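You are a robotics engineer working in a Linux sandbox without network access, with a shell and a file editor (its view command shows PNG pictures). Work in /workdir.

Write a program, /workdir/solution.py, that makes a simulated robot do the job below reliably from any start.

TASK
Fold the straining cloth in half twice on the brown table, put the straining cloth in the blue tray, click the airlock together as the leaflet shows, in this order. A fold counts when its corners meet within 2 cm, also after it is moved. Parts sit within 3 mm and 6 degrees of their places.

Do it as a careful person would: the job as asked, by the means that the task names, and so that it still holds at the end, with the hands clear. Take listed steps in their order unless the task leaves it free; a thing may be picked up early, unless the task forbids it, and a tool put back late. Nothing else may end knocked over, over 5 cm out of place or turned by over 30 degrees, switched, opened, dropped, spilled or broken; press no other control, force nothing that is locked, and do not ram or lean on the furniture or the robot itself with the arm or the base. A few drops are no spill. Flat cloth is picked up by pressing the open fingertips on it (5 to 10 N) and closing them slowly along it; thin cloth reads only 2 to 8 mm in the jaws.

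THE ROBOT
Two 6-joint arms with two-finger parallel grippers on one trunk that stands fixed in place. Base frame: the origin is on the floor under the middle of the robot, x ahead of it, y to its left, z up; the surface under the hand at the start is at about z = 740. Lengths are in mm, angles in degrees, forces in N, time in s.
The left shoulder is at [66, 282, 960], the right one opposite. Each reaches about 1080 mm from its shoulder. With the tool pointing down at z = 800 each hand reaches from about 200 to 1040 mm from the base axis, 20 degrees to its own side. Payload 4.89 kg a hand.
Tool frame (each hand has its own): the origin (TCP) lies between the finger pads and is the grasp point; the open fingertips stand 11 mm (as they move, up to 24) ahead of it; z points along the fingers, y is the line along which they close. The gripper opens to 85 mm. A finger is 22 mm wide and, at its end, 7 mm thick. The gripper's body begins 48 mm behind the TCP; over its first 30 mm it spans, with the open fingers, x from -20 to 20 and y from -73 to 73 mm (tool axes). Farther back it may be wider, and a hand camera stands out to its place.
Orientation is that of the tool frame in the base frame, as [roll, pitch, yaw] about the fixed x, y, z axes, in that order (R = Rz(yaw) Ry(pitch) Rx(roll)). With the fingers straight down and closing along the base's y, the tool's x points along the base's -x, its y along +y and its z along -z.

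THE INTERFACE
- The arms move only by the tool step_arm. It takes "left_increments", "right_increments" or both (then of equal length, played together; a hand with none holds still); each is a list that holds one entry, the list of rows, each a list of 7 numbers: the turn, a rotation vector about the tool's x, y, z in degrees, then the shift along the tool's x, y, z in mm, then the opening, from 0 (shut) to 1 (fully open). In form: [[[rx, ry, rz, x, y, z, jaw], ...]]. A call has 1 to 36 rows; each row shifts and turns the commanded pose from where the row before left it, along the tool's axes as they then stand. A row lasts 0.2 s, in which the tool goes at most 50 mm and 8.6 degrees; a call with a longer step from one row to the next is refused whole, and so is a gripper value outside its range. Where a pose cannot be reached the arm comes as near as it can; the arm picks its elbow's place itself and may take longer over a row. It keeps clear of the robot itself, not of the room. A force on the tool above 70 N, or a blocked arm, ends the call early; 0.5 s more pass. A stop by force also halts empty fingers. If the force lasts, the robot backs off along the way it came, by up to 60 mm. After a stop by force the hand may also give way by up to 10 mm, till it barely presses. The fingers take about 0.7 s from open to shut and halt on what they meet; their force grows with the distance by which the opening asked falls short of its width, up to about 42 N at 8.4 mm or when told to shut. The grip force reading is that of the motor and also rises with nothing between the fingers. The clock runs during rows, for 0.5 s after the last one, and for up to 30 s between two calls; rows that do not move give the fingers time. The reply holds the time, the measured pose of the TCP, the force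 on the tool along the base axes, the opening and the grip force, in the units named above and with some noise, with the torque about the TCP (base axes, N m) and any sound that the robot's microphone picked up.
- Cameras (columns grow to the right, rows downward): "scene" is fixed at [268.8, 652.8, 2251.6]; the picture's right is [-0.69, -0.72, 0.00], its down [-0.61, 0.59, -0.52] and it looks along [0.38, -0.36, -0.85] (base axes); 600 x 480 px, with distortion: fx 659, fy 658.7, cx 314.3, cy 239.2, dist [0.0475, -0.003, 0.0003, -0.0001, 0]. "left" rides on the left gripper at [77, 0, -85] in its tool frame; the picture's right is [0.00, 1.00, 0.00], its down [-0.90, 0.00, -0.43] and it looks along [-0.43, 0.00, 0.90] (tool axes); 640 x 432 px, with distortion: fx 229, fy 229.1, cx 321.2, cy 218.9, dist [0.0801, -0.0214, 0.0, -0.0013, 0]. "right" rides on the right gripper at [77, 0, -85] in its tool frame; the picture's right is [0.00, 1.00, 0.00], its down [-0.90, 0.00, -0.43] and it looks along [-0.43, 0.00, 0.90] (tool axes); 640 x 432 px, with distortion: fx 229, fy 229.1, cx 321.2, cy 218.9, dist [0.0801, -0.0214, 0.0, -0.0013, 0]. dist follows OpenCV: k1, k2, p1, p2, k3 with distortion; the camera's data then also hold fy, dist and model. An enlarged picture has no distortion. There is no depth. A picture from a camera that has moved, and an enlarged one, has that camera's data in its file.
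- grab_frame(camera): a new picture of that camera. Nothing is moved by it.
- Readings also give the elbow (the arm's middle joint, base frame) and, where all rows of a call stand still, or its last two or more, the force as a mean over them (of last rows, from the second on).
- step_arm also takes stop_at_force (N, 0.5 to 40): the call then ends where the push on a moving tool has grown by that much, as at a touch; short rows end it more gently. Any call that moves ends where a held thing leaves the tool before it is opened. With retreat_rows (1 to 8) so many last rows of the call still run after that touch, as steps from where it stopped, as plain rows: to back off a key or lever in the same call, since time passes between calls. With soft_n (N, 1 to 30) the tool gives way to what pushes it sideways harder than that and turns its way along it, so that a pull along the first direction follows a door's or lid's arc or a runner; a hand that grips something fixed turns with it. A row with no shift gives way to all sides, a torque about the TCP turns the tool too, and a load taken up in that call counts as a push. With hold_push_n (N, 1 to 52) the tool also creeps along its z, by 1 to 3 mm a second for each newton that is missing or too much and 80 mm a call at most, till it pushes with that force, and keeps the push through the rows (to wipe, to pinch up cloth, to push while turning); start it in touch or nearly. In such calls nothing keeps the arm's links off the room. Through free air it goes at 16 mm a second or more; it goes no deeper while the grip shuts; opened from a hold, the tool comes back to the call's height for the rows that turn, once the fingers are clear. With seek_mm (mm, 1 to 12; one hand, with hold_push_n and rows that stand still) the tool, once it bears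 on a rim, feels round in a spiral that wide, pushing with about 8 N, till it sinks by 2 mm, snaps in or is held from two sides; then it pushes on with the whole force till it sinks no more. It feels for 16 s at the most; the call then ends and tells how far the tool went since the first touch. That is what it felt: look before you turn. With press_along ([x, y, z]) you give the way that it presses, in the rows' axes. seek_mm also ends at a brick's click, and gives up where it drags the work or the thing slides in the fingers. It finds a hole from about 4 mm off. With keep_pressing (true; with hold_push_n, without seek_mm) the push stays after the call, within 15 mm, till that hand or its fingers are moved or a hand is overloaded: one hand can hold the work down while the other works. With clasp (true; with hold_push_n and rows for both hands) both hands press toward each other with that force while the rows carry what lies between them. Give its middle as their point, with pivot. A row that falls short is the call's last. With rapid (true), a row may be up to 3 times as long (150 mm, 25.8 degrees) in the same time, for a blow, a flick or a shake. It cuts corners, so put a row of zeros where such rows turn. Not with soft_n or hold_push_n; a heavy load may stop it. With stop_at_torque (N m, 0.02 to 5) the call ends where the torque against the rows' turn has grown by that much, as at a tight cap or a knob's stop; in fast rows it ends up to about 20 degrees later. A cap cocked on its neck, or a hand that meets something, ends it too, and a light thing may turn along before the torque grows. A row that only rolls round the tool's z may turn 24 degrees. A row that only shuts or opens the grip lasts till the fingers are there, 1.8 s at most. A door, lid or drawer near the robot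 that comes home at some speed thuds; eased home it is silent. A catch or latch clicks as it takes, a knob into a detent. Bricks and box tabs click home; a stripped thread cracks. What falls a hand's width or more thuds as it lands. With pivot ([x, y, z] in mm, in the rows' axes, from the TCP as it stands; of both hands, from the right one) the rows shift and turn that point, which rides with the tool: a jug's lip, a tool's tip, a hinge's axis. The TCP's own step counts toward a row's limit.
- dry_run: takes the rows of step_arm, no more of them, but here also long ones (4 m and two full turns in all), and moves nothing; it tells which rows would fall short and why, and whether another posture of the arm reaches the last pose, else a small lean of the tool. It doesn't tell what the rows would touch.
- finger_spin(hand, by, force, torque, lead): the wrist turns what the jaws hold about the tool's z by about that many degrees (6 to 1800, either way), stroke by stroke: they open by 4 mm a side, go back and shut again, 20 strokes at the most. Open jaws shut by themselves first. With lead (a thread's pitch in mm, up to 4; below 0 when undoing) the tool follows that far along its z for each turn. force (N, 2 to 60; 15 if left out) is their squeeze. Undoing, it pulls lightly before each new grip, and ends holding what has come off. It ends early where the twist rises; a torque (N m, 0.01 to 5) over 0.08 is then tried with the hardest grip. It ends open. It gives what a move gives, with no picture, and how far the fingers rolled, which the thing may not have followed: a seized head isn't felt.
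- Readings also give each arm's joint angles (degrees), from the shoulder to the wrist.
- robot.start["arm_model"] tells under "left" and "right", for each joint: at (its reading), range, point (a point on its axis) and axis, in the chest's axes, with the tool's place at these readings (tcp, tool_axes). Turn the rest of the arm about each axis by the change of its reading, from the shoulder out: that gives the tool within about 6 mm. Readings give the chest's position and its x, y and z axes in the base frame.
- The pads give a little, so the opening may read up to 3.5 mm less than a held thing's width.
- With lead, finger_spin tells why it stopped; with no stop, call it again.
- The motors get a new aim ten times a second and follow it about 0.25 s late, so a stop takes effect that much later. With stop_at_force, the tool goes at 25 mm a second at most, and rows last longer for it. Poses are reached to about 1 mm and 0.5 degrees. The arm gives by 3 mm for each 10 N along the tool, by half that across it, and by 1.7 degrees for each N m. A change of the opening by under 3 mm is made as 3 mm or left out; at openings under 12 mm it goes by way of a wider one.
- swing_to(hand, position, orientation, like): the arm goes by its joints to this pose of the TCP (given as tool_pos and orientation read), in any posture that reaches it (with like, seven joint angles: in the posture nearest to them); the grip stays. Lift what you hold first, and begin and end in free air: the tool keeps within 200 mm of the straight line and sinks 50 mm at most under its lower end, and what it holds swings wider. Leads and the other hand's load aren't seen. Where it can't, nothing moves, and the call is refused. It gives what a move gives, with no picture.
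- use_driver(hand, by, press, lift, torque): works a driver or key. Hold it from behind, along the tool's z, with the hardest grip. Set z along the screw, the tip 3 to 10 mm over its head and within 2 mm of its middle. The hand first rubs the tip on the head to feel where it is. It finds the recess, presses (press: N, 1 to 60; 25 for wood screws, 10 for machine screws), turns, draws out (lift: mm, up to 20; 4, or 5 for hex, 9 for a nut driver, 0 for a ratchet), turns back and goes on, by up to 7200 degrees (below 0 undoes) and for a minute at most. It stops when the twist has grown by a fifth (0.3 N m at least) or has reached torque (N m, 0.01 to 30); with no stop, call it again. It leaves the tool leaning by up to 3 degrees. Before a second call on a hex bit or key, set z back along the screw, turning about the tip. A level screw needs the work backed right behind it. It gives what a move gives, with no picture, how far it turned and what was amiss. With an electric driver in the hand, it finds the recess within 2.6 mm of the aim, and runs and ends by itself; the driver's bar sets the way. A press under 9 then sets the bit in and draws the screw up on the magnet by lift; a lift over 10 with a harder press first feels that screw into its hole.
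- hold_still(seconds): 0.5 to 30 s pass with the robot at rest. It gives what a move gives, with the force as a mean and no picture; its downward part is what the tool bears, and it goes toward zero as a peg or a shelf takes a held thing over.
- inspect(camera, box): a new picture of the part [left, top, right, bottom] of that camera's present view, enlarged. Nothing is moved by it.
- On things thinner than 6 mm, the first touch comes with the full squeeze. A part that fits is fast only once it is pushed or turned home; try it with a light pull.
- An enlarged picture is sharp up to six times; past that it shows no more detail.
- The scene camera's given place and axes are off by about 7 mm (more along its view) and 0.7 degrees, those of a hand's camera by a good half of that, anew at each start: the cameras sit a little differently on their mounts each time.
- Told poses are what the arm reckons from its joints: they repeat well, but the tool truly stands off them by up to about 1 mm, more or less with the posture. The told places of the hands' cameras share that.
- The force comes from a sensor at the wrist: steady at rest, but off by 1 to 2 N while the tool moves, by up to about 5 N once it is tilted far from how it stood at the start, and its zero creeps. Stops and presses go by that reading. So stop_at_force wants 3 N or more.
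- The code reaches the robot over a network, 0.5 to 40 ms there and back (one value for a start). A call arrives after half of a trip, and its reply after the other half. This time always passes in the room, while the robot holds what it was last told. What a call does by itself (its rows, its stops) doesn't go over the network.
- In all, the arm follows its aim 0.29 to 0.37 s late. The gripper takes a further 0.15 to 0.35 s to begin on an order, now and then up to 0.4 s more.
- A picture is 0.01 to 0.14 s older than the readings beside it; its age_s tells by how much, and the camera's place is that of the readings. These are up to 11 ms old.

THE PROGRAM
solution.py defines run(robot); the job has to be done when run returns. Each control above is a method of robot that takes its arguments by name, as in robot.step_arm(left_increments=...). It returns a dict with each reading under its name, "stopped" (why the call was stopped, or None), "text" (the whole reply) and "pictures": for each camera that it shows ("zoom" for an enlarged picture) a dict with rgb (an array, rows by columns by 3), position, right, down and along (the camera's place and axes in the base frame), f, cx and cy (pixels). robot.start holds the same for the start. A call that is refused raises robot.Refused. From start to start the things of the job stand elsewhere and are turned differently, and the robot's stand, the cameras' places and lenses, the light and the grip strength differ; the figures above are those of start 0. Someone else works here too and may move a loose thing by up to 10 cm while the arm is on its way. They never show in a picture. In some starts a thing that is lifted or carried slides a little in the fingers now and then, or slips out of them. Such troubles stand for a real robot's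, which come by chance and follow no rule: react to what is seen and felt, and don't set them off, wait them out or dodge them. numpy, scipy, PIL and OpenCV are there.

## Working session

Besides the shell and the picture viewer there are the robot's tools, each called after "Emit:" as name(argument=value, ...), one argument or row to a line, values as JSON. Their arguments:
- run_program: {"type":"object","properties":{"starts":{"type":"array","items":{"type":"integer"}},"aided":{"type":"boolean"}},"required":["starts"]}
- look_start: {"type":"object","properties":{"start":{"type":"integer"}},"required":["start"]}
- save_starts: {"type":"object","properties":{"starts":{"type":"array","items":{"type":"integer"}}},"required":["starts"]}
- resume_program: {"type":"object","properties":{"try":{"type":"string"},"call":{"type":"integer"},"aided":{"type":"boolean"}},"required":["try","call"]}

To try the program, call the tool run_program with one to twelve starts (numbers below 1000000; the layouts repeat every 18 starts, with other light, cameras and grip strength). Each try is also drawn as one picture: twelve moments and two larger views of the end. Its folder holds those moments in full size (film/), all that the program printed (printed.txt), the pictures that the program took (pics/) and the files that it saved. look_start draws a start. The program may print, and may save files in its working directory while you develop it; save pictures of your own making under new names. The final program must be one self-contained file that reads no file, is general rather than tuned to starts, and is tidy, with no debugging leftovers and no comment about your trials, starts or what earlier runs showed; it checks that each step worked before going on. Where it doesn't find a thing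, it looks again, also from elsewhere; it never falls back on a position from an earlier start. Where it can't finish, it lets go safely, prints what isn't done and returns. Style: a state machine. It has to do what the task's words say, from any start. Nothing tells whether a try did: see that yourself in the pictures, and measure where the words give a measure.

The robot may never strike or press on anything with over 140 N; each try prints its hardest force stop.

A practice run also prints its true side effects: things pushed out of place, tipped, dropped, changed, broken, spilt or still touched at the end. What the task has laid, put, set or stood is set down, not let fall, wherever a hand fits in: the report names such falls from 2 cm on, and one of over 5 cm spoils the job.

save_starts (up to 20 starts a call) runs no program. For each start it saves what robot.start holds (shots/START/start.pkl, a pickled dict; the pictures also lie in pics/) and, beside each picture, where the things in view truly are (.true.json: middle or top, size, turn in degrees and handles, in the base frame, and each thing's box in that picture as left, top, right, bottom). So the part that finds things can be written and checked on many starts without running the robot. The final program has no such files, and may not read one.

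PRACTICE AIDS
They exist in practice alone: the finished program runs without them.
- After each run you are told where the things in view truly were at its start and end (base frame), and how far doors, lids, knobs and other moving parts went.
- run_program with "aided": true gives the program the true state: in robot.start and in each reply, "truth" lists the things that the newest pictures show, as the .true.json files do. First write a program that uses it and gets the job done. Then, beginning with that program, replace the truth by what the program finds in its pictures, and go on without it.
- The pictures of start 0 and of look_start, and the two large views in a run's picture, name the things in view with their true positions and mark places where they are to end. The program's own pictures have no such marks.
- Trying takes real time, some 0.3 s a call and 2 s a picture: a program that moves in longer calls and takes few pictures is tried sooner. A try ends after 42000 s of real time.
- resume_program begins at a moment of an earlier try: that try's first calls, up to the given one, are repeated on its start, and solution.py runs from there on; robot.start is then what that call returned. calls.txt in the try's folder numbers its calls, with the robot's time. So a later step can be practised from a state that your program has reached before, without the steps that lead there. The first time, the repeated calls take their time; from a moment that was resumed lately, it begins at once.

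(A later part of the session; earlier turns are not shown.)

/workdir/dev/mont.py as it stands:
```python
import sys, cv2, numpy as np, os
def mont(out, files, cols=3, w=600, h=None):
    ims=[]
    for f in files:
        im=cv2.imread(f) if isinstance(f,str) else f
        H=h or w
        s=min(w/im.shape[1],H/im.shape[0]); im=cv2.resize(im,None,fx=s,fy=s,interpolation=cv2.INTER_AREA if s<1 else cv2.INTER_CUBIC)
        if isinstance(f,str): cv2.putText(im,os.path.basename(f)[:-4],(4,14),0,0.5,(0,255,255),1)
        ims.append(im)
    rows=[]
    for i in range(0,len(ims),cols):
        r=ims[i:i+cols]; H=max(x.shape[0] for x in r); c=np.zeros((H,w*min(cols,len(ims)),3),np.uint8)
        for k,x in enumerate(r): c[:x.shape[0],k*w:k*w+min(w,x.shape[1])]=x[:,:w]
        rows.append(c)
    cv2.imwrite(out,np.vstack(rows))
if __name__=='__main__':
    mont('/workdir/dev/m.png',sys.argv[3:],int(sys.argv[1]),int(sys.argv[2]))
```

```bash
cd /workdir && sed -n 450,900p src/p3_job.py
```

```text
        self.bench.travel(**{hand: in_reach(hand, wide.moved(0, 0, part.top + 12 - pose.tip[2]))})
        place, foot = self.bench.place[part.name], BLOCK_TOP if part is CHAMBER else TABLE
        view = self.bench.camera[hand].look_at(vec(place, (foot + part.top) / 2), 75)
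        if filled_share(view, place, part.radius, foot, part.top) < 0.8:
            raise Trouble(f'the {part.name} has been moved')
        if self.arms.touch({hand: [wide]}, 5, step=5):
            raise Trouble(f'the fingers met something on their way to the {part.name}')
        self.arms.grip([hand], pose.jaw - 5.5)
        if abs(self.arms.width(hand) - pose.jaw) > 2.5:
            self.arms.grip([hand], wide.jaw)
            raise Trouble(f'the {part.name} was missed')
        self.grasp = hand, part, pose
        self.arms.go(hand, in_reach(hand, pose.moved(0, 0, 40).but(jaw=None)), step=10)

    def bring(self, *poses):
        """Carry the held part over these poses, low unless the jar or the block is near, and set it down."""
        hand, part, taken = self.grasp
        way = [pose.moved(0, 0, 40) for pose in (taken, *poses)]
        if any(self.bench.clearance(a.blend(b, k / 20), 'jar', 'chamber') < 20
               for a, b in zip(way, way[1:]) for k in range(21)):
            way = [pose.at_height(TRAVEL + 20) for pose in way]
        self.arms.go(hand, *(in_reach(hand, pose.but(jaw=None)) for pose in way), step=30)
        if not self.holding():
            raise Trouble(f'the {part.name} has slipped from the fingers')
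        self.set_down(poses[-1])

    def set_down(self, pose):
        """Lower the held part till it stands, and let go."""
        hand, pose = self.grasp[0], pose.but(jaw=None)
        self.arms.go(hand, pose.moved(0, 0, 12), step=15)
        self.arms.touch({hand: [pose.moved(0, 0, -2)]}, 3)
        self.let_go()

    def let_go(self):
        (hand, _, taken), self.grasp = self.grasp, None
        self.arms.grip([hand], taken.jaw + 16)
        self.arms.go(hand, in_reach(hand, self.arms.pose(hand).moved(0, 0, 45)), step=15)

    def draw_nearer(self, part):
        """With the right arm at full stretch, take a part by the ends of the fingers and slide it nearer."""
        place = self.bench.place[part.name]
        out = bearing('right', place)
        pose = Pose(vec(place, 0), out, 48 * toward(out), 2 * part.radius + 26).standing(TABLE + 7)
        near, before = (pose.moved(*(-back * toward(out)), 0) for back in (75, 110))
        self.bench.use('right', before)
        self.arms.touch({'right': [pose]}, 5, step=5)
        self.arms.grip(['right'], 2 * part.radius - 5.5)
        self.arms.go('right', near.but(jaw=None), step=8)
        self.arms.grip(['right'], pose.jaw)
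        self.arms.go('right', before, before.moved(0, 0, 50), step=15)
        self.bench.place[part.name] = near.tip[:2]

    def move(self, hand, part, spot, via=()):
        """Set the bell or the cap on another spot; a lying bell is turned toward the heading for tipping it up."""
        for _ in range(3):
            place, pointing = self.locate(hand, part)
            held = part if pointing is None else LYING_BELL
            z = max(TABLE + 3, held.top - 20)
            here = self.plan_grip(hand, part, place, pointing, z, lean_for(hand, spot, z + 45))
            if here or hand == 'left':
                break
            self.draw_nearer(part)
        if not here:
            raise Trouble(f'the {part.name} is out of reach')

        def at(goal, turn):
            return astride(goal, z, bearing(hand, goal) + turn, norm(here.lean), here.jaw)

        wanted = bearing(hand, spot) if pointing is None else here.yaw + TIPPING - pointing
        there = min((at(spot, turn) for turn in range(-120, 121, 4) if reachable(hand, at(spot, turn).moved(0, 0, 40))),
                    key=lambda pose: abs(wrap(pose.yaw - wanted)) + 1000 * (self.bench.clearance(pose, 'jar') < 15))
        self.take(hand, held, here)
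        self.bring(*(at(point, 0) for point in via), there)
        self.bench.place[part.name] = spot

    def tip_up(self, place, pointing):
        """Take the lying bell by its sides with the left hand, and swing the hand over it till it stands."""
        along = toward(pointing)
        lying = Pose(vec(place - 2 * along, 0), wrap(pointing), -60 * along, 2 * BELL_RADIUS).standing(TABLE + 2)
        self.take('left', LYING_BELL, lying)
        self.bring(lying.but(lean=30 * along).at_height(TABLE + BELL_HEIGHT / 2 - 2))

    def put_back(self):
        """Return a held part to where it was taken from."""
        if self.holding():
            hand, _, pose = self.grasp
            self.bench.travel(TRAVEL + 20, **{hand: in_reach(hand, pose.moved(0, 0, 40).but(jaw=None))})
            self.set_down(pose)


# ---------------------------------------------------------------- the job

FOLDING, LAYING, TIDYING, CLICKING = STEPS = ('folding the cloth twice', 'laying it in the tray',
                                              'putting the tray back', 'clicking the airlock together')
TRAY_ASIDE = vec(128, -488)        # the tray waits here, x from the table's edge, while the cloth needs the room
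PARKING = [vec(x, y) for y in (-555, -480) for x in (905, 975, 1045)]


class Job:
    """The state machine. Each state does one step and gives the next state."""

    def __init__(self, robot):
        self.bench = Bench(robot)
        self.arms, self.parts, self.cloth = self.bench.arms, PartWork(self.bench), None
        self.tray_home = self.outline = self.last_spread = None
        self.folds, self.tray_fetched = 0, False
        self.loose = [CHAMBER, BELL, CAP]
        self.undone = set(STEPS)

    # Getting ready

    def survey(self):
        bench, place = self.bench, self.bench.place
        place['jar'] = bench.search('left', 'jar', lambda *scene: find_jar(*scene, True))
        bench.calibrate('left', 'jar', LID_TOP, 70, lambda *scene: find_jar(*scene, True), 190)
        bench.locate_jar(True)
        place['chamber'] = bench.search('left', 'chamber', lambda *scene: find_block(*scene, bench.solids('jar')))
        place['cap'] = bench.search('right', 'cap', find_cap)
        bench.calibrate('right', 'cap', TABLE + CAP_HEIGHT / 2, 50, find_cap, 260)
        place['bell'] = bench.search('right', 'bell', find_bell)
        self.cloth = ClothWork(bench, bench.locate_edge())
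        return self.shift_tray

    def slide_tray(self, middle, angle):
        """Take the tray by its near wall and slide it, along the front of the table for the way across."""
        def at(place, turn):
            return Pose(vec(place - (TRAY / 2 - 2) * toward(turn), TABLE + 12), turn + 90)

        for _ in range(3):
            now, turn = self.bench.locate_tray()
            if norm(now - middle) < 12 and abs(turn - angle) < 5:
                return
            self.bench.use('right', at(now, turn).moved(0, 0, 22).but(jaw=26))
            if self.arms.touch({'right': [at(now, turn)]}, 5):
                raise Trouble("the fingers met something at the tray's wall")
            self.arms.grip(['right'], 0)
            if self.arms.width('right') < HELD:
                raise Trouble("the tray's wall was missed")
            self.tray_home = self.tray_home or (now, turn)
            front = self.cloth.edge + TRAY_ASIDE[0]
            self.arms.go('right', at(vec(front, now[1]), 0), at(vec(front, middle[1]), 0), at(middle, angle), step=15)
            self.arms.grip(['right'], 16)
            self.arms.go('right', at(middle, angle).moved(0, 0, 40), step=15)
        raise Trouble('the tray does not stay where it is put')

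    def shift_tray(self):
        self.tray_fetched = False
        self.slide_tray(TRAY_ASIDE + (self.cloth.edge, 0), 0)
        return self.park_parts

    def park_parts(self):
        """Take the bell and the cap out of the way of the cloth and the tray."""
        for part in (BELL, CAP):
            x, y = self.bench.place[part.name]
            if x - part.radius < self.cloth.edge + (375 if y > self.cloth.line - 220 else 270):
                self.parts.move('right', part, self.bench.free_spot(PARKING))
        return self.assess_cloth

    # The cloth

    def assess_cloth(self):
        """Choose the next step from the way the cloth lies."""
        outline = self.outline = self.cloth.see()
        if outline.points[:, 0].min() < self.cloth.edge - 4:
            return self.pull_in
        if self.folds == 2 and outline.is_oblong(CLOTH / 2, CLOTH / 2):
            self.undone.discard(FOLDING)
            return self.put_in_tray if self.tray_fetched else self.fetch_tray
        self.undone.add(FOLDING)
        if self.tray_fetched:
            return self.shift_tray
        if self.folds and outline.is_oblong(CLOTH, CLOTH / 2):
            return self.second_fold if abs(bounding_box(outline.points)[1]) < 25 else self.turn_strip
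        self.folds = 0
        front = outline.front()
        if front and front.clean and front.length > CLOTH - 10 and outline.cover > 0.72:
            return self.first_fold
        if front and front.length > 250 and outline.cover > 0.6 and self.last_spread == self.spread_by_pinch:
            return self.spread_by_front
        return self.spread_by_pinch

    def pull_in(self):
        """Slide cloth that stands out over the table's edge back onto it, by its far side."""
        (_, right), (far, left) = np.percentile(self.outline.points, (3, 97), axis=0)
        across = {'left': left - 60, 'right': right + 60} if left - right > 290 else {'right': (left + right) / 2}
        spots = {hand: self.outline.pinch_spot(vec(far - 60, y), toward(90), 56) for hand, y in across.items()}
        self.cloth.slide(spots, 0, 56, 2 ** self.folds, spots['right'], [(spots['right'] + (40, 0), 0)])
        return self.assess_cloth

    def spread_by_pinch(self):
        """Pinch both ends of an edge and lay the cloth out from them."""
        edges, heaped = self.outline.edges(), self.outline.cover < 0.35
        if self.last_spread == self.spread_by_front:
            edges.sort(key=lambda edge: abs(edge.inward[0]) > 0.75)
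        self.last_spread = self.spread_by_pinch
        self.cloth.pinch(self.cloth.plan_pinch(self.outline, edges[:6], 36 if heaped else 48))
        self.cloth.hang(350)
        self.cloth.pull_taut()
        self.cloth.draw_on(285 if heaped else 305)
        return self.assess_cloth

    def spread_by_front(self):
        """Lay the cloth out anew from the corners of its front side."""
        self.last_spread, front = self.spread_by_front, self.outline.front()
        self.cloth.take_front(front.middle, front.inward, front.length, 1, self.cloth.line)
        self.cloth.hang_front()
        self.cloth.pull_taut()
        self.cloth.draw_on(CLOTH - 8)
        return self.assess_cloth

    def first_fold(self):
        """Take the front side of the spread cloth and fold it onto the opposite one."""
        cloth, front = self.cloth, self.outline.front()
        self.last_spread = self.spread_by_front
        cloth.take_front(front.middle, front.inward, front.length, 1, cloth.line)
        cloth.hang_front()
        left, right = cloth.drape()
        if norm(left - right) < CLOTH - 12:
            raise Trouble('a lower corner of the cloth is turned in')
        inward = left_of(unit(right - left))
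        cloth.close_fold((left + right) / 2, inward, 1)
        self.outline = cloth.see()
        if ((self.outline.points - left) @ inward).min() < -20 and self.outline.front():
            return self.spread_by_front    # the upper layer stands out too far: open the fold by it
        self.folds = 1
        return self.assess_cloth

    def turn_strip(self):
        """Turn the once folded cloth on the table till one of its ends faces the robot."""
        middle, angle, _, _ = bounding_box(self.outline.points)
        along = toward(angle % 180)
        across, turn, y = -left_of(along), 180 - angle % 180, self.cloth.line
        track = [(vec(self.cloth.edge + toward(gone) @ (CLOTH / 4, CLOTH / 2) + max(0, gone - 75), y),
                  turn * gone / 90) for gone in range(15, 91, 15)]
        spots = {'left': middle + 112 * along + 22 * across, 'right': middle - 112 * along - 38 * across}
        self.cloth.slide(spots, 70 - turn, 56, 2, middle, track)
        return self.assess_cloth

    def front_side(self):
        """The middle of the folded cloth's side that faces the robot, the way in from it, and its length."""
        middle, angle, _, _ = bounding_box(self.outline.points)
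        inward = toward(wrap(angle, 90))
        depth, across = ((self.outline.points - middle) @ way for way in (inward, left_of(inward)))
        right, left = np.percentile(across[depth < depth.min() + 65], (3, 97))
        front = np.median(depth[(depth < 0) & (across > right + 10) & (across < left - 10)])
        return middle + front * inward + (left + right) / 2 * left_of(inward), inward, left - right

    def second_fold(self):
        """Take the near end of the strip and fold it onto the other; the corners are on the right of both."""
        cloth = self.cloth
        if not cloth.hold:
            cloth.take_front(*self.front_side(), 2, cloth.line + 20)
        cloth.hang_front()
        left, right = cloth.drape()
        along = unit(left - right)
        cloth.close_fold(right + (cloth.half_span + INSET) * along, -left_of(along), 2)
        self.folds = 2
        return self.assess_cloth

    def fetch_tray(self):
        """Bring the tray up beside the folded cloth, where both hands reach it."""
        beside = self.outline.points[:, 1].min() - TRAY / 2 - 30
        self.slide_tray(vec(self.cloth.edge + TRAY_ASIDE[0], beside), 0)
        self.tray_fetched = True
        return self.assess_cloth

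    def put_in_tray(self):
        """Take the folded cloth by the side that has its corners and lay it in the tray, crease first."""
        cloth = self.cloth
        middle, inward, width = self.front_side()
        tray, angle = self.bench.locate_tray()
        cloth.take_front(middle, inward, width, 4, middle[1])
        if self.arms.width('right') < FOUR_LAYERS:
            return self.second_fold        # only one end of the strip was caught, so its ends do not meet
        cloth.carry((-4, 30, 58), (25, 110, 45), (80, 185, 38), step=25)
        cloth.check_hold()
        cloth.lay_end(tray - 72 * toward(angle), toward(angle),
                      ((150, 185, 38), (166, 168, 38), (136, 142, 40), (86, 96, 43), (42, 50, 44), (BITE + 5, 28, 44),
                       (BITE + 2, 20, 44)))
        cloth.release(18, (-22, 10), (-45, 55))
        return self.check_tray

    def check_tray(self):
        """See that the cloth lies within the tray's walls; else slide it to the middle."""
        tray, angle = self.bench.locate_tray()
        outline = self.outline = self.bench.search(
            'right', 'cloth', lambda view, *_: find_cloth(view, tray - 200, tray + 200), back=55)
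        if not outline.is_oblong(CLOTH / 2, CLOTH / 2):
            return self.empty_tray
        if max(abs((outline.points - tray) @ toward(angle + turn)).max() for turn in (0, 90)) > TRAY / 2 - 3:
            middle = centroid(outline.points)
            self.cloth.slide({'right': middle + 30 * unit(tray - middle)}, angle, 56, 8, middle, [(tray, 0)])
            return self.check_tray
        self.undone.discard(LAYING)
        return self.hand_over

    def empty_tray(self):
        """The folds have come undone: lay the cloth back on the table."""
        self.undone.add(FOLDING)
        self.cloth.pinch({'right': Pose(vec(centroid(self.outline.points), 0), 90, jaw=48).standing(TABLE + 8)})
        self.cloth.hold = {'right': (self.cloth.line, 90)}
        self.cloth.put_down()
        return self.shift_tray

    def return_tray(self):
        if self.tray_home:
            self.slide_tray(*self.tray_home)
        self.undone.discard(TIDYING)
        return self.take_part

    # The airlock

    def open_spots(self):
        """Spots that both hands reach, where the cloth has been."""
        return [vec(self.cloth.edge + x, self.cloth.line + y) for x, y in ((175, 60), (105, 60), (140, 5))]

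    def far_from_left(self, part):
        return part is not CHAMBER and norm(self.bench.place[part.name] - ARM_AXIS['left'][:2]) > 930

    def hand_over(self):
        """Bring the cap and the bell well within the left hand's reach, by a way that leads round the tray."""
        for part in filter(self.far_from_left, self.loose[::-1]):
            spot, corner = self.bench.free_spot(self.open_spots()), vec(self.cloth.edge + 320, self.cloth.line - 20)
            y = self.bench.place[part.name][1]
            self.parts.move('left' if y > 0 else 'right', part, spot, [corner] * int(y < corner[1]))
        return self.return_tray

    def take_part(self):
        """Pick up the next part with the lean that the left hand will need over the jar."""
        part = self.loose[0]
        if self.far_from_left(part):
            return self.hand_over
        place, pointing = self.parts.locate('left', part)
        if pointing is not None:
            return self.stand_up
        lean = lean_for('left', self.bench.place['jar'], TRAVEL)
        pose = self.parts.plan_grip('left', part, place, None, part.top - part.bite, lean)
        if not pose:
            raise Trouble(f'the {part.name} is out of reach')
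        self.parts.take('left', part, pose)
        return self.seat_part

    def stand_up(self):
        """Lay the fallen bell on an open spot with the right heading, then tip it onto its foot."""
        place, pointing = self.parts.locate('left', BELL)
        if pointing is None:
            return self.take_part
        placed = any(norm(place - spot) < 30 for spot in self.open_spots())
        if placed and abs(wrap(pointing - TIPPING)) < 15:
            self.parts.tip_up(place, pointing)
        else:
            self.parts.move('left', BELL, place if placed else self.bench.free_spot(self.open_spots()))
        return self.stand_up

    def seat_part(self):
        """Lower the held part into its place on the jar and let go."""
        if not self.parts.holding():
            return self.take_part
        _, part, taken = self.parts.grasp
        jar = self.bench.locate_jar(part is CHAMBER)
        lowest = part.seated - part.bite if part is not BELL else CHAMBER.seated + 1
        home = astride(jar, lowest, bearing('left', jar), norm(taken.lean), 2 * part.radius).but(jaw=None)
        above = home.moved(0, 0, part.entry + 8)
        self.arms.go('left', in_reach('left', above.moved(0, 0, 18)), above, step=20)
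        if not self.arms.touch({'left': [home.moved(0, 0, -5)]}):
            raise Trouble(f'nothing bears the {part.name}')
        entered = home.tip[2] + min(2 + part.entry / 2, 8)
        for force, options in ((9, {}), (12, {'seek_mm': 6})):
            if self.arms.pose('left').tip[2] > entered:
                self.arms.press('left', force, [self.arms.jaw['left']] * 6, **options)
        if self.arms.pose('left').tip[2] > entered:
            raise Trouble(f'the {part.name} did not go in')
        if not self.parts.holding():
            return self.take_part
        self.parts.let_go()
        return self.press_part

    def press_part(self):
        """Press the part home with the fingertips, and feel that its top is where it belongs."""
        part, jar = self.loose[0], self.bench.place['jar']
        lean = lean_for('left', jar, part.seated + 15)
        home = astride(jar + min(lean, 8) * toward(bearing('left', jar)), part.seated, bearing('left', jar), lean,
                       part.pressed_at)
        self.arms.go('left', in_reach('left', home.moved(0, 0, 30)))
        self.arms.grip(['left'], part.pressed_at)
        if not self.arms.touch({'left': [home.moved(0, 0, -5)]}) or self.arms.pose('left').tip[2] < home.tip[2] - 2:
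            return self.take_part          # it is not on the jar
        for force in (12,) if part is BELL else (20, 30, 40, 50):
            if 'snap' not in self.arms.heard:
                self.arms.press('left', force, [part.pressed_at] * 7)
        self.arms.go('left', home.moved(0, 0, 6))
        self.arms.touch({'left': [home.moved(0, 0, -5)]}, 3, step=1)
        proud = self.arms.pose('left').tip[2] - home.tip[2]
        self.arms.go('left', in_reach('left', home.moved(0, 0, 35)))
        if 'snap' not in self.arms.heard and proud > 1.8:
            raise Trouble(f'the {part.name} did not go home')
        self.loose.pop(0)
        self.arms.heard = ''
        return self.take_part if self.loose else self.finish

    def finish(self):
        self.bench.travel(**REST)
        self.undone.discard(CLICKING)
        return None

    # Trouble

    def after_trouble(self, state, trouble):
        """Make things safe, and give the state from which to try again."""
        if state == self.seat_part:
            return self.seat_part
        self.let_go()
        if state in (self.pull_in, self.spread_by_pinch, self.spread_by_front, self.first_fold, self.turn_strip,
                     self.second_fold, self.put_in_tray):
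            return self.assess_cloth
        if state in (self.take_part, self.stand_up):   # a part that is not on the table may have fallen into its place
            return self.press_part if isinstance(trouble, Lost) else self.take_part
        return state

    def let_go(self):
        """Put down whatever is held, and take the hands out of the way."""
        if self.cloth:
            self.cloth.put_down()
        self.parts.put_back()
        for hand in HANDS:
            self.arms.grip([hand], max(self.arms.jaw[hand], 20))
        self.bench.travel(**REST)


def run(robot):
    job, mishaps = Job(robot), (Trouble, robot.Refused)
    state, visits = job.survey, Counter()
    try:
        while state:
            visits[state] += 1
            if visits[state] > (24 if state in (job.assess_cloth, job.take_part) else 10):
                raise Trouble(f'{state.__name__} has been tried too often')
            try:
                state = state()
            except mishaps as trouble:
                print(f'{state.__name__}: {trouble}')
                state = job.after_trouble(state, trouble)
    except mishaps as trouble:
        print(f'giving up: {trouble}')
        for step in (job.let_go, job.return_tray, job.let_go):
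            with suppress(*mishaps):
                step()
    print('not done: ' + ', '.join(step for step in STEPS if step in job.undone) if job.undone else 'done')
```

```bash
cd /workdir && cat build.sh dev/wrap.py dev/m_drop.py dev/m_full.py dev/vu.py; ls dev
```

```text
#!/bin/sh
cd /workdir
if [ -n "$1" ]; then cat src/p1_core.py src/p2_vision.py src/p3_job.py dev/wrap.py dev/m_$1.py > solution.py; else cat src/p1_core.py src/p2_vision.py src/p3_job.py > solution.py; fi
python3 -m py_compile solution.py && wc -l solution.py


# ======================= development wrapper
import json, os, time, traceback
LOG = open('log.txt', 'w'); T0 = time.time(); TRUE = {}; SHOTS = [0]; STATE = ['init']; JOB = []
def log(*a): print(*a, file=LOG, flush=True)
def r1(v): return np.round(np.asarray(v, float), 1).tolist()
def corners_true():
    c = TRUE.get('straining cloth'); return np.array(c['own_corners'], float) if c and 'own_corners' in c else None
def gaps():
    k = corners_true()
    if k is None: return None
    D = np.linalg.norm(k[:, None] - k[None], axis=2); return np.round(np.sort(D[np.triu_indices(4, 1)])).astype(int).tolist()
LAST = {}
def status(arms):
    out = f"t{arms.reading['time_s']:.0f}"
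    for h in HANDS:
        p = arms.pose(h); now = vec(p.tip, arms.width(h))
        if h not in LAST or norm(now - LAST[h]) > 1.8 or norm(arms.force(h)) > 4:
            out += f" {h[0]}({p.tip[0]:.0f},{p.tip[1]:.0f},{p.tip[2]:.1f}) w{arms.width(h)}" + (f" F{np.round(arms.force(h)).astype(int).tolist()}" if norm(arms.force(h)) > 4 else ''); LAST[h] = now
    return out
_look = Camera.look
def look(self, low, high, z):
    v = _look(self, low, high, z); SHOTS[0] += 1; name = f'{SHOTS[0]:03d}_{STATE[0]}_{self.hand[0]}'
    TRUE.update({t['name']: t for t in self.arms.reading.get('truth', [])})
    cv2.imwrite(name + '.png', v.rgb[..., ::-1])
    json.dump({**{k: np.asarray(x).tolist() for k, x in v.picture.items() if k != 'rgb'}, 'tool_axes': v.tool_axes.tolist(), 'error': self.error.tolist(), 'region': [r1(low), r1(high)], 'truth': list(TRUE.values())}, open(name + '.json', 'w'))
    log('   shot', name[:3]); return v
Camera.look = look
_note = Arms.note
CALLS = [0]
def note(self, reply):
    out = _note(self, reply); CALLS[0] += 1
    extra = [l[:150] for l in reply['text'].splitlines() if any(k in l for k in ('heard', 'out of reach', 'would meet', 'first touch', 'stopped')) and 'as much as was asked' not in l]
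    if extra: log('      !', *extra)
    return out
Arms.note = note
def traced(owner, name, after=None):
    fn = getattr(owner, name)
    def wrapped(self, *a, **kw):
        out = fn(self, *a, **kw)
        log(f'  {name}', after(self, out, *a) if after else '', status(self.arms if hasattr(self, 'arms') else self)); return out
    wrapped.__name__ = name; setattr(owner, name, wrapped)
NAMES = {'jar': 'starter jar', 'chamber': 'airlock chamber', 'bell': 'airlock bell', 'cap': 'airlock cap'}
def off(name, p):
    t = TRUE.get(NAMES[name]); return f'{name} {r1(p)}' + (f" off {r1(p - vec(*t['centre'][:2]))}" if t else '')
traced(Bench, 'locate', lambda s, out, h, name, *a: off(name, out))
traced(Bench, 'calibrate', lambda s, out, h, *a: np.round(s.camera[h].error, 2).tolist())
traced(Bench, 'locate_tray', lambda s, out: f"{r1(out[0])} {out[1]:.1f} true {[(t.get('centre'), t.get('yaw')) for n, t in TRUE.items() if 'tray' in n]}")
def seen(s, o):
    k = corners_true(); b = bounding_box(o.points)
    return (f"cover {o.cover:.2f} box {r1(b[0])} a{b[1]:.0f} {b[2]:.0f}x{b[3]:.0f} line {s.line:.0f}\n      true {None if k is None else k.astype(int).tolist()} gaps {gaps()}\n      edges "
            + '; '.join(f"{np.round(e.left).astype(int).tolist()}{np.round(e.right).astype(int).tolist()} L{e.length:.0f} m{e.merit:.0f}{' clean' * bool(e.clean)}" for e in o.edges()[:4]) + '\n     ')
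traced(ClothWork, 'see', seen)
traced(ClothWork, 'see_corners', lambda s, out, *a: f"{r1(out)} L{norm(out[0]-out[1]):.0f} true {None if corners_true() is None else corners_true().astype(int).tolist()}")
for n in ('pinch', 'hang', 'pull_taut', 'slide', 'take_overhang', 'lay_end', 'draw_on'): traced(ClothWork, n)
_fs = filled_share
def filled_share(*a):
    v = _fs(*a); log(f'  filled {v:.2f}'); return v
traced(Bench, 'locate_edge', lambda s, out: out)
_me = mount_error
def mount_error(*a):
    e, d = _me(*a); log(f'  disagreement {d:.2f}'); return e, d
def peek(arms, tag, cams=('left', 'right'), box=(170, 60, 470, 300), scene=None):
    for c in cams:
        if c == 'scene':
            S = arms.robot.start['pictures']['scene']; v = View(S, np.eye(3), np.zeros(6)); m = v.pixels(scene); r = 75
            b = [int(x) for x in (*np.clip(m - r, 0, (440, 320)), *np.clip(m + r, 160, (600, 480)))]
        else: b = list(box)
        rep = arms.note(arms.robot.inspect(camera=c, box=b)); TRUE.update({t['name']: t for t in rep.get('truth', [])})
        cv2.imwrite(f'p{SHOTS[0]:03d}_{STATE[0]}_{tag}_{c[0]}.png', np.asarray(rep['pictures']['zoom']['rgb'])[..., ::-1])
    k = corners_true(); log(f'  peek {tag}', None if k is None else k.round().astype(int).tolist(), gaps())
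def around(owner, name, before=None, after=None):
    fn = getattr(owner, name)
    def wrapped(self, *a, **kw):
        if before: before(self, *a)
        out = fn(self, *a, **kw)
        if after: after(self, *a)
        return out
    wrapped.__name__ = name; setattr(owner, name, wrapped)
for n in ('take', 'set_down', 'draw_nearer'): traced(PartWork, n)
traced(PartWork, 'locate', lambda s, out, h, part: f"{part.name} lie {r1(out[0])} {out[1] and round(wrap(out[1]))} true {[TRUE.get(NAMES[part.name], {}).get(k) for k in ('centre', 'tilt')]}")
traced(PartWork, 'plan_grip', lambda s, p, *a: p and f"yaw {p.yaw:.0f} lean {norm(p.lean):.0f} jaw {p.jaw}")
traced(Arms, 'grip', lambda s, out, h, *w: f'{list(h)} {w[-1]:.0f}'); traced(Arms, 'press', lambda s, out, h, f, *a: f); traced(Arms, 'touch', lambda s, out, *a: out); traced(Arms, 'can_move', lambda s, out, *a: out)
STATES = [n for n in 'survey shift_tray park_parts assess_cloth spread_by_pinch spread_by_front first_fold turn_strip second_fold put_in_tray check_tray empty_tray fetch_tray pull_in return_tray hand_over stand_up take_part seat_part press_part finish'.split() if hasattr(Job, n)] + list(globals().get('MORE_STATES', []))
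TRACE = []
def stated(name):
    fn = getattr(Job, name)
    def wrapped(self):
        STATE[0] = name; JOB[:] = [self]; log(f'== {name} c{CALLS[0]} rt{time.time()-T0:.0f}', status(self.arms))
        if name in ('spread_by_pinch', 'spread_by_front', 'first_fold'): TRACE.append({'spread_by_pinch': 'P', 'spread_by_front': 'E', 'first_fold': 'F'}[name] + f'{self.outline.cover:.2f}')
        if name in ('turn_strip', 'second_fold') and gaps(): TRACE.append(f'{name[:4]}{gaps()[:2]}')
        if name in ('put_in_tray', 'return_tray') and gaps() and not any(t.startswith(name[:4]) for t in TRACE): TRACE.append(f'{name[:4]}[{gaps()[-1]}]')
        jump = detour(self, name)
        if jump is not False: return jump
        try: return fn(self)
        except Exception as e: log('  TROUBLE', repr(e), status(self.arms)); raise
    wrapped.__name__ = name; setattr(Job, name, wrapped)
for n in STATES: stated(n)
_run = run
def run(robot):
    try: _run(robot)
    except Exception:
        log(traceback.format_exc()); print('CRASH', traceback.format_exc()[-400:])
    log('TRACE', *TRACE); print(*TRACE, f'rt={time.time()-T0:.0f}')
START = int(os.getcwd().split('start')[-1].split('_')[0])
DONE = set()
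CASES = {0: ('park_parts', 'bell', 0.2), 1: ('hand_over', 'bell', 0.8), 2: ('seat_part', 'bell', 0.6), 3: ('seat_part', 'chamber', 0.5),
         4: ('park_parts', 'bell', 0.7), 5: ('seat_part', 'cap', 0.7), 6: ('hand_over', 'bell', 0.4), 7: ('seat_part', 'bell', 1.0),
         8: ('seat_part', 'chamber', 1.0), 9: ('hand_over', 'bell', 0.05), 10: ('seat_part', 'bell', 0.85), 11: ('seat_part', 'chamber', 0.15)}
CASE = CASES[START % 12]
def drop(parts, goal, share):
    arms = parts.arms; hand, part, taken = parts.grasp; DONE.add('drop'); TRACE.append(f'DROP{CASE}')
    p = arms.pose(hand); p = p.blend(goal.but(jaw=None), share); p = in_reach(hand, p.but(lean=p.lean + 33 * toward(bearing(hand, p.tip) + 75 * (-1) ** (START // 2))))
    arms.go(hand, p, step=30); arms.grip([hand], taken.jaw + 14); arms.grip([hand], *[taken.jaw - 5.5] * 8)
    raise Trouble('dropped')
_bring = PartWork.bring
def bring(self, *poses):
    if 'drop' not in DONE and self.grasp[1].name == CASE[1] and (STATE[0] == CASE[0] or STATE[0] == 'hand_over' and CASE[0] == 'park_parts'): drop(self, poses[0].moved(0, 0, 40), CASE[2])
    return _bring(self, *poses)
PartWork.bring = bring
def detour(job, name):
    if name == 'assess_cloth':
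        o = job.cloth.see(); arms = job.arms; e = job.cloth.edge
        job.cloth.pinch({'right': Pose(vec(o.pinch_spot(centroid(o.points), toward(90), 40), 0), 0, jaw=40).standing(TABLE + 6)})
        p = arms.pose('right'); arms.go('right', p.at_height(TABLE + 300), Pose((e + 128, -488, TABLE + 300)), step=30); arms.grip(['right'], *[0] * 12)
        arms.go('right', Pose((e + 128, -488, TABLE + 50)), step=15); arms.grip(['right'], 50); arms.go('right', Pose((e + 128, -488, TABLE + 150)))
        job.slide_tray(vec(e + 128, job.cloth.line - 209), 0)
        return job.hand_over
    if name == 'seat_part' and 'drop' not in DONE and CASE[:2] == (name, job.loose[0].name):
        arms = job.arms; arms.go('left', in_reach('left', arms.pose('left').at_height(TRAVEL + 18)))
        with suppress(Trouble): drop(job.parts, job.bench.camera['left'].hover(vec(job.bench.place['jar'], LID_TOP), 215), CASE[2])
        job.let_go()
        if CASE[1] == 'chamber':
            with suppress(Trouble): job.bench.search('left', 'x', lambda *a: None)
            c = vec(*TRUE['airlock chamber']['centre']); print(TRUE['airlock chamber'])
            for turn in (0, 150): job.bench.look_down('left', c, 260, 60, lambda *a: None, turn)
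            job.bench.look_down('left', c, 260, 160, lambda *a: None)
            return None
    return False
def detour(job, name):
    if name.startswith('spread') and sum(t[0] in 'PEF' for t in TRACE) > 9: raise ValueError("too many rounds")
    return False
folding = lambda: STATE[0] in ('first_fold', 'second_fold', 'put_in_tray')
around(ClothWork, 'take_overhang', after=lambda s, *a: peek(s.arms, 'taken'))
around(ClothWork, 'release', before=lambda s, *a: folding() and peek(s.arms, 'laid'))
import sys, json, glob, os; sys.path.insert(0,'/workdir/dev')
from mont import mont
for part in ('p1_core','p2_vision'):
    f=f'/workdir/src/{part}.py'
    if os.path.exists(f): exec(compile(open(f).read(),f,'exec'))
def loadv(name, error=None):
    name=name[:-4] if name.endswith('.png') else name
    d=json.load(open(name+'.json')); d['rgb']=cv2.imread(name+'.png')[...,::-1].copy()
    v=View(d,np.array(d.get('tool_axes',np.eye(3))),np.array(d.get('error',np.zeros(6))) if error is None else error); v.T={t['name']:t for t in d.get('truth',[])}; return v
def truth(run):
    T={}
    for f in sorted(glob.glob(run+'/*.json')):
        T.update({t['name']:t for t in json.load(open(f)).get('truth',[])})
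    return T
def heat(a,lo,hi): return cv2.applyColorMap(np.uint8(np.clip((a-lo)/(hi-lo),0,1)*255),cv2.COLORMAP_TURBO)
def up(im): return np.ascontiguousarray(np.swapaxes(im,0,1)[::-1,::-1])
a1.py
al.py
e1.py
e2.py
e3.py
e4.py
e5.py
e6.py
e7.py
e8.py
e9.py
ed.py
ik.py
leaf.png
lib0.py
lib1.py
lib2.py
lib3.py
lib4.py
m.png
m_air.py
m_drop.py
m_full.py
m_res.py
mock.py
mock2.py
mock3.py
mont.py
s_depth.py
s_fold.py
sc0.png
sc1.png
sc2.png
sol_016.py
src_015
src_016
src_019
t1.py
t2.py
t_bell.py
t_bell2.py
t_cloth.py
t_find.py
t_lie.py
t_reg.py
tour.py
util.py
v1.py
v2.py
v3.py
v4.py
v5.py
vu.py
wrap.py
```

```bash
cd /workdir && cp -r src dev/src_020 && for s in 327 332 335; do ls runs/020_start$s/*.png | tail -7 | tr '\n' ' '; echo; done; cat dev/t_lie.py; cat dev/mock3.py
```

```text
runs/020_start327/033_seat_part_l.png runs/020_start327/034_seat_part_l.png runs/020_start327/035_seat_part_l.png runs/020_start327/036_seat_part_l.png runs/020_start327/037_seat_part_l.png runs/020_start327/038_seat_part_l.png runs/020_start327/film.png 
runs/020_start332/037_seat_part_l.png runs/020_start332/038_seat_part_l.png runs/020_start332/039_seat_part_l.png runs/020_start332/040_seat_part_l.png runs/020_start332/041_seat_part_l.png runs/020_start332/042_seat_part_l.png runs/020_start332/film.png 
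runs/020_start335/042_seat_part_l.png runs/020_start335/043_seat_part_l.png runs/020_start335/044_seat_part_l.png runs/020_start335/045_seat_part_l.png runs/020_start335/046_seat_part_l.png runs/020_start335/047_seat_part_l.png runs/020_start335/film.png 
import sys; sys.path.insert(0,'/workdir/dev')
import vu
from vu import *
DBG=vu.DBG=[]; seen=set()
for f in [f for pat in sys.argv[1:] for f in sorted(glob.glob(f'/workdir/runs/{pat}/[0-9]*.png'))]:
    d=json.load(open(f[:-4]+'.json')); low,high=map(np.array,d['region']); size=high-low
    t={t['name']:t for t in d['truth']}.get('airlock bell')
    if not t: continue
    c=vec(*t['centre'])
    if c[2]>760 or not ((low+22<c[:2]).all() and (c[:2]<high-22).all()) or size[0]>340: continue
    dd=c-vec(*d['position']); obl=np.degrees(np.arctan2(norm(dd[:2]),-dd[2]))
    key=(f.split('/')[-2], tuple(np.round(vec(*d['position'])/10)),round(size[0]))
    if obl>32 or key in seen: continue
    seen.add(key); v=loadv(f); DBG.clear(); r=find_lying_bell(v,c[:2]-40,c[:2]+40)
    if t['tilt']>60 or r: print(f.split('runs/')[1],round(size[0]),'obl',round(obl),'tilt',t['tilt'],r and ((r[0]-c[:2]).round(1),round(wrap(r[1]),1)),np.round(DBG,2).tolist())
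    else: print(f'u{obl:.0f}',end=' ')
"""lying bell scenarios against the kinematic stand-in"""
import sys, os; sys.path.insert(0,'/workdir/dev')
import numpy as np
from mock import Mock
rng=np.random.default_rng(int(sys.argv[1]))
for n in range(int(sys.argv[2])):
    st=int(rng.choice([0,2,3,4,9])); d = f'/tmp/mock/x_start{st}'; os.makedirs(d, exist_ok=True); os.chdir(d)
    ns = {'__name__':'solution'}; exec(compile(open('/workdir/solution.py').read(),'solution.py','exec'), ns)
    m = Mock(st); T = m.things; xy = lambda n: np.array(T[n]['centre'][:2], float)
    m.draw = lambda pic, shape: {**pic, 'rgb': np.full((8,8, 3), (95, 69, 48), np.uint8)}
    bell={'p':np.array([rng.uniform(680,1030), rng.uniform(-580,420)]), 'h':rng.uniform(-180,180)}
    if np.linalg.norm(bell['p']-xy('starter jar'))<70 or np.linalg.norm(bell['p']-xy('airlock chamber'))<60: continue
    job=ns['Job'](m); job.cloth=ns['ClothWork'](job.bench,593.); job.loose=[ns['BELL']]
    job.bench.place.update(jar=xy('starter jar'),chamber=xy('airlock chamber'),bell=bell['p'],cap=np.array([768,-10.]))
    f=lambda *a: bell['p']; ns['BELL']=ns['BELL']._replace(find=f); job.loose=[ns['BELL']]
    ns['find_lying_bell']=lambda *a: None if bell['h'] is None else (bell['p'],bell['h'])
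    ns['filled_share']=lambda v,p,r,*a: 0 if r==11 else 1
    job.bench.free_spot=lambda spots: spots[int(rng.integers(3))]
    PW=ns['PartWork']; sd=PW.set_down; dn=PW.draw_nearer; ev=[]
    def set_down(self,pose):
        taken=self.grasp[2]; ev.append(f"{self.grasp[0][0]}:{taken.yaw:.0f}/{np.linalg.norm(taken.lean):.0f}/{taken.jaw:.0f}->{pose.yaw:.0f}")
        bell['h']=None if abs(np.linalg.norm(taken.lean)-60)<1 else bell['h']+pose.yaw-taken.yaw
        bell['p']=pose.tip[:2]-0.2*pose.lean; sd(self,pose)
    def draw(self,part): dn(self,part); bell['p']=self.bench.place['bell']; ev.append('draw')
    PW.set_down=set_down; PW.draw_nearer=draw
    rep=m.reply
    def reply(*a,**k):
        r=rep(*a,**k)
        for h in ('left','right'):
            if any(abs(m.w[h]-w)<.1 for w in (14.5,26.5)): r[h+'_width']=m.w[h]+6
        return r
    m.reply=reply; step=m.step_arm
    def step_arm(**kw): kw.pop('stop_at_force',None); return step(**kw)
    m.step_arm=step_arm
    print(st,bell['p'].round(),round(bell['h']),end=' '); s=job.take_part
    try:
        for k in range(14):
            s=s()
            if s==job.seat_part: break
    except ns['Trouble'] as e: print('TROUBLE',e,end=' ')
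    print(*ev, 'OK' if s==job.seat_part else 'FAIL', round(m.t))
```

```bash
cd /workdir && python3 dev/mont.py 3 420 $(for s in 327 332 335; do ls runs/020_start$s/[0-9]*.png | tail -3; done)
```

```text
(no output)
```

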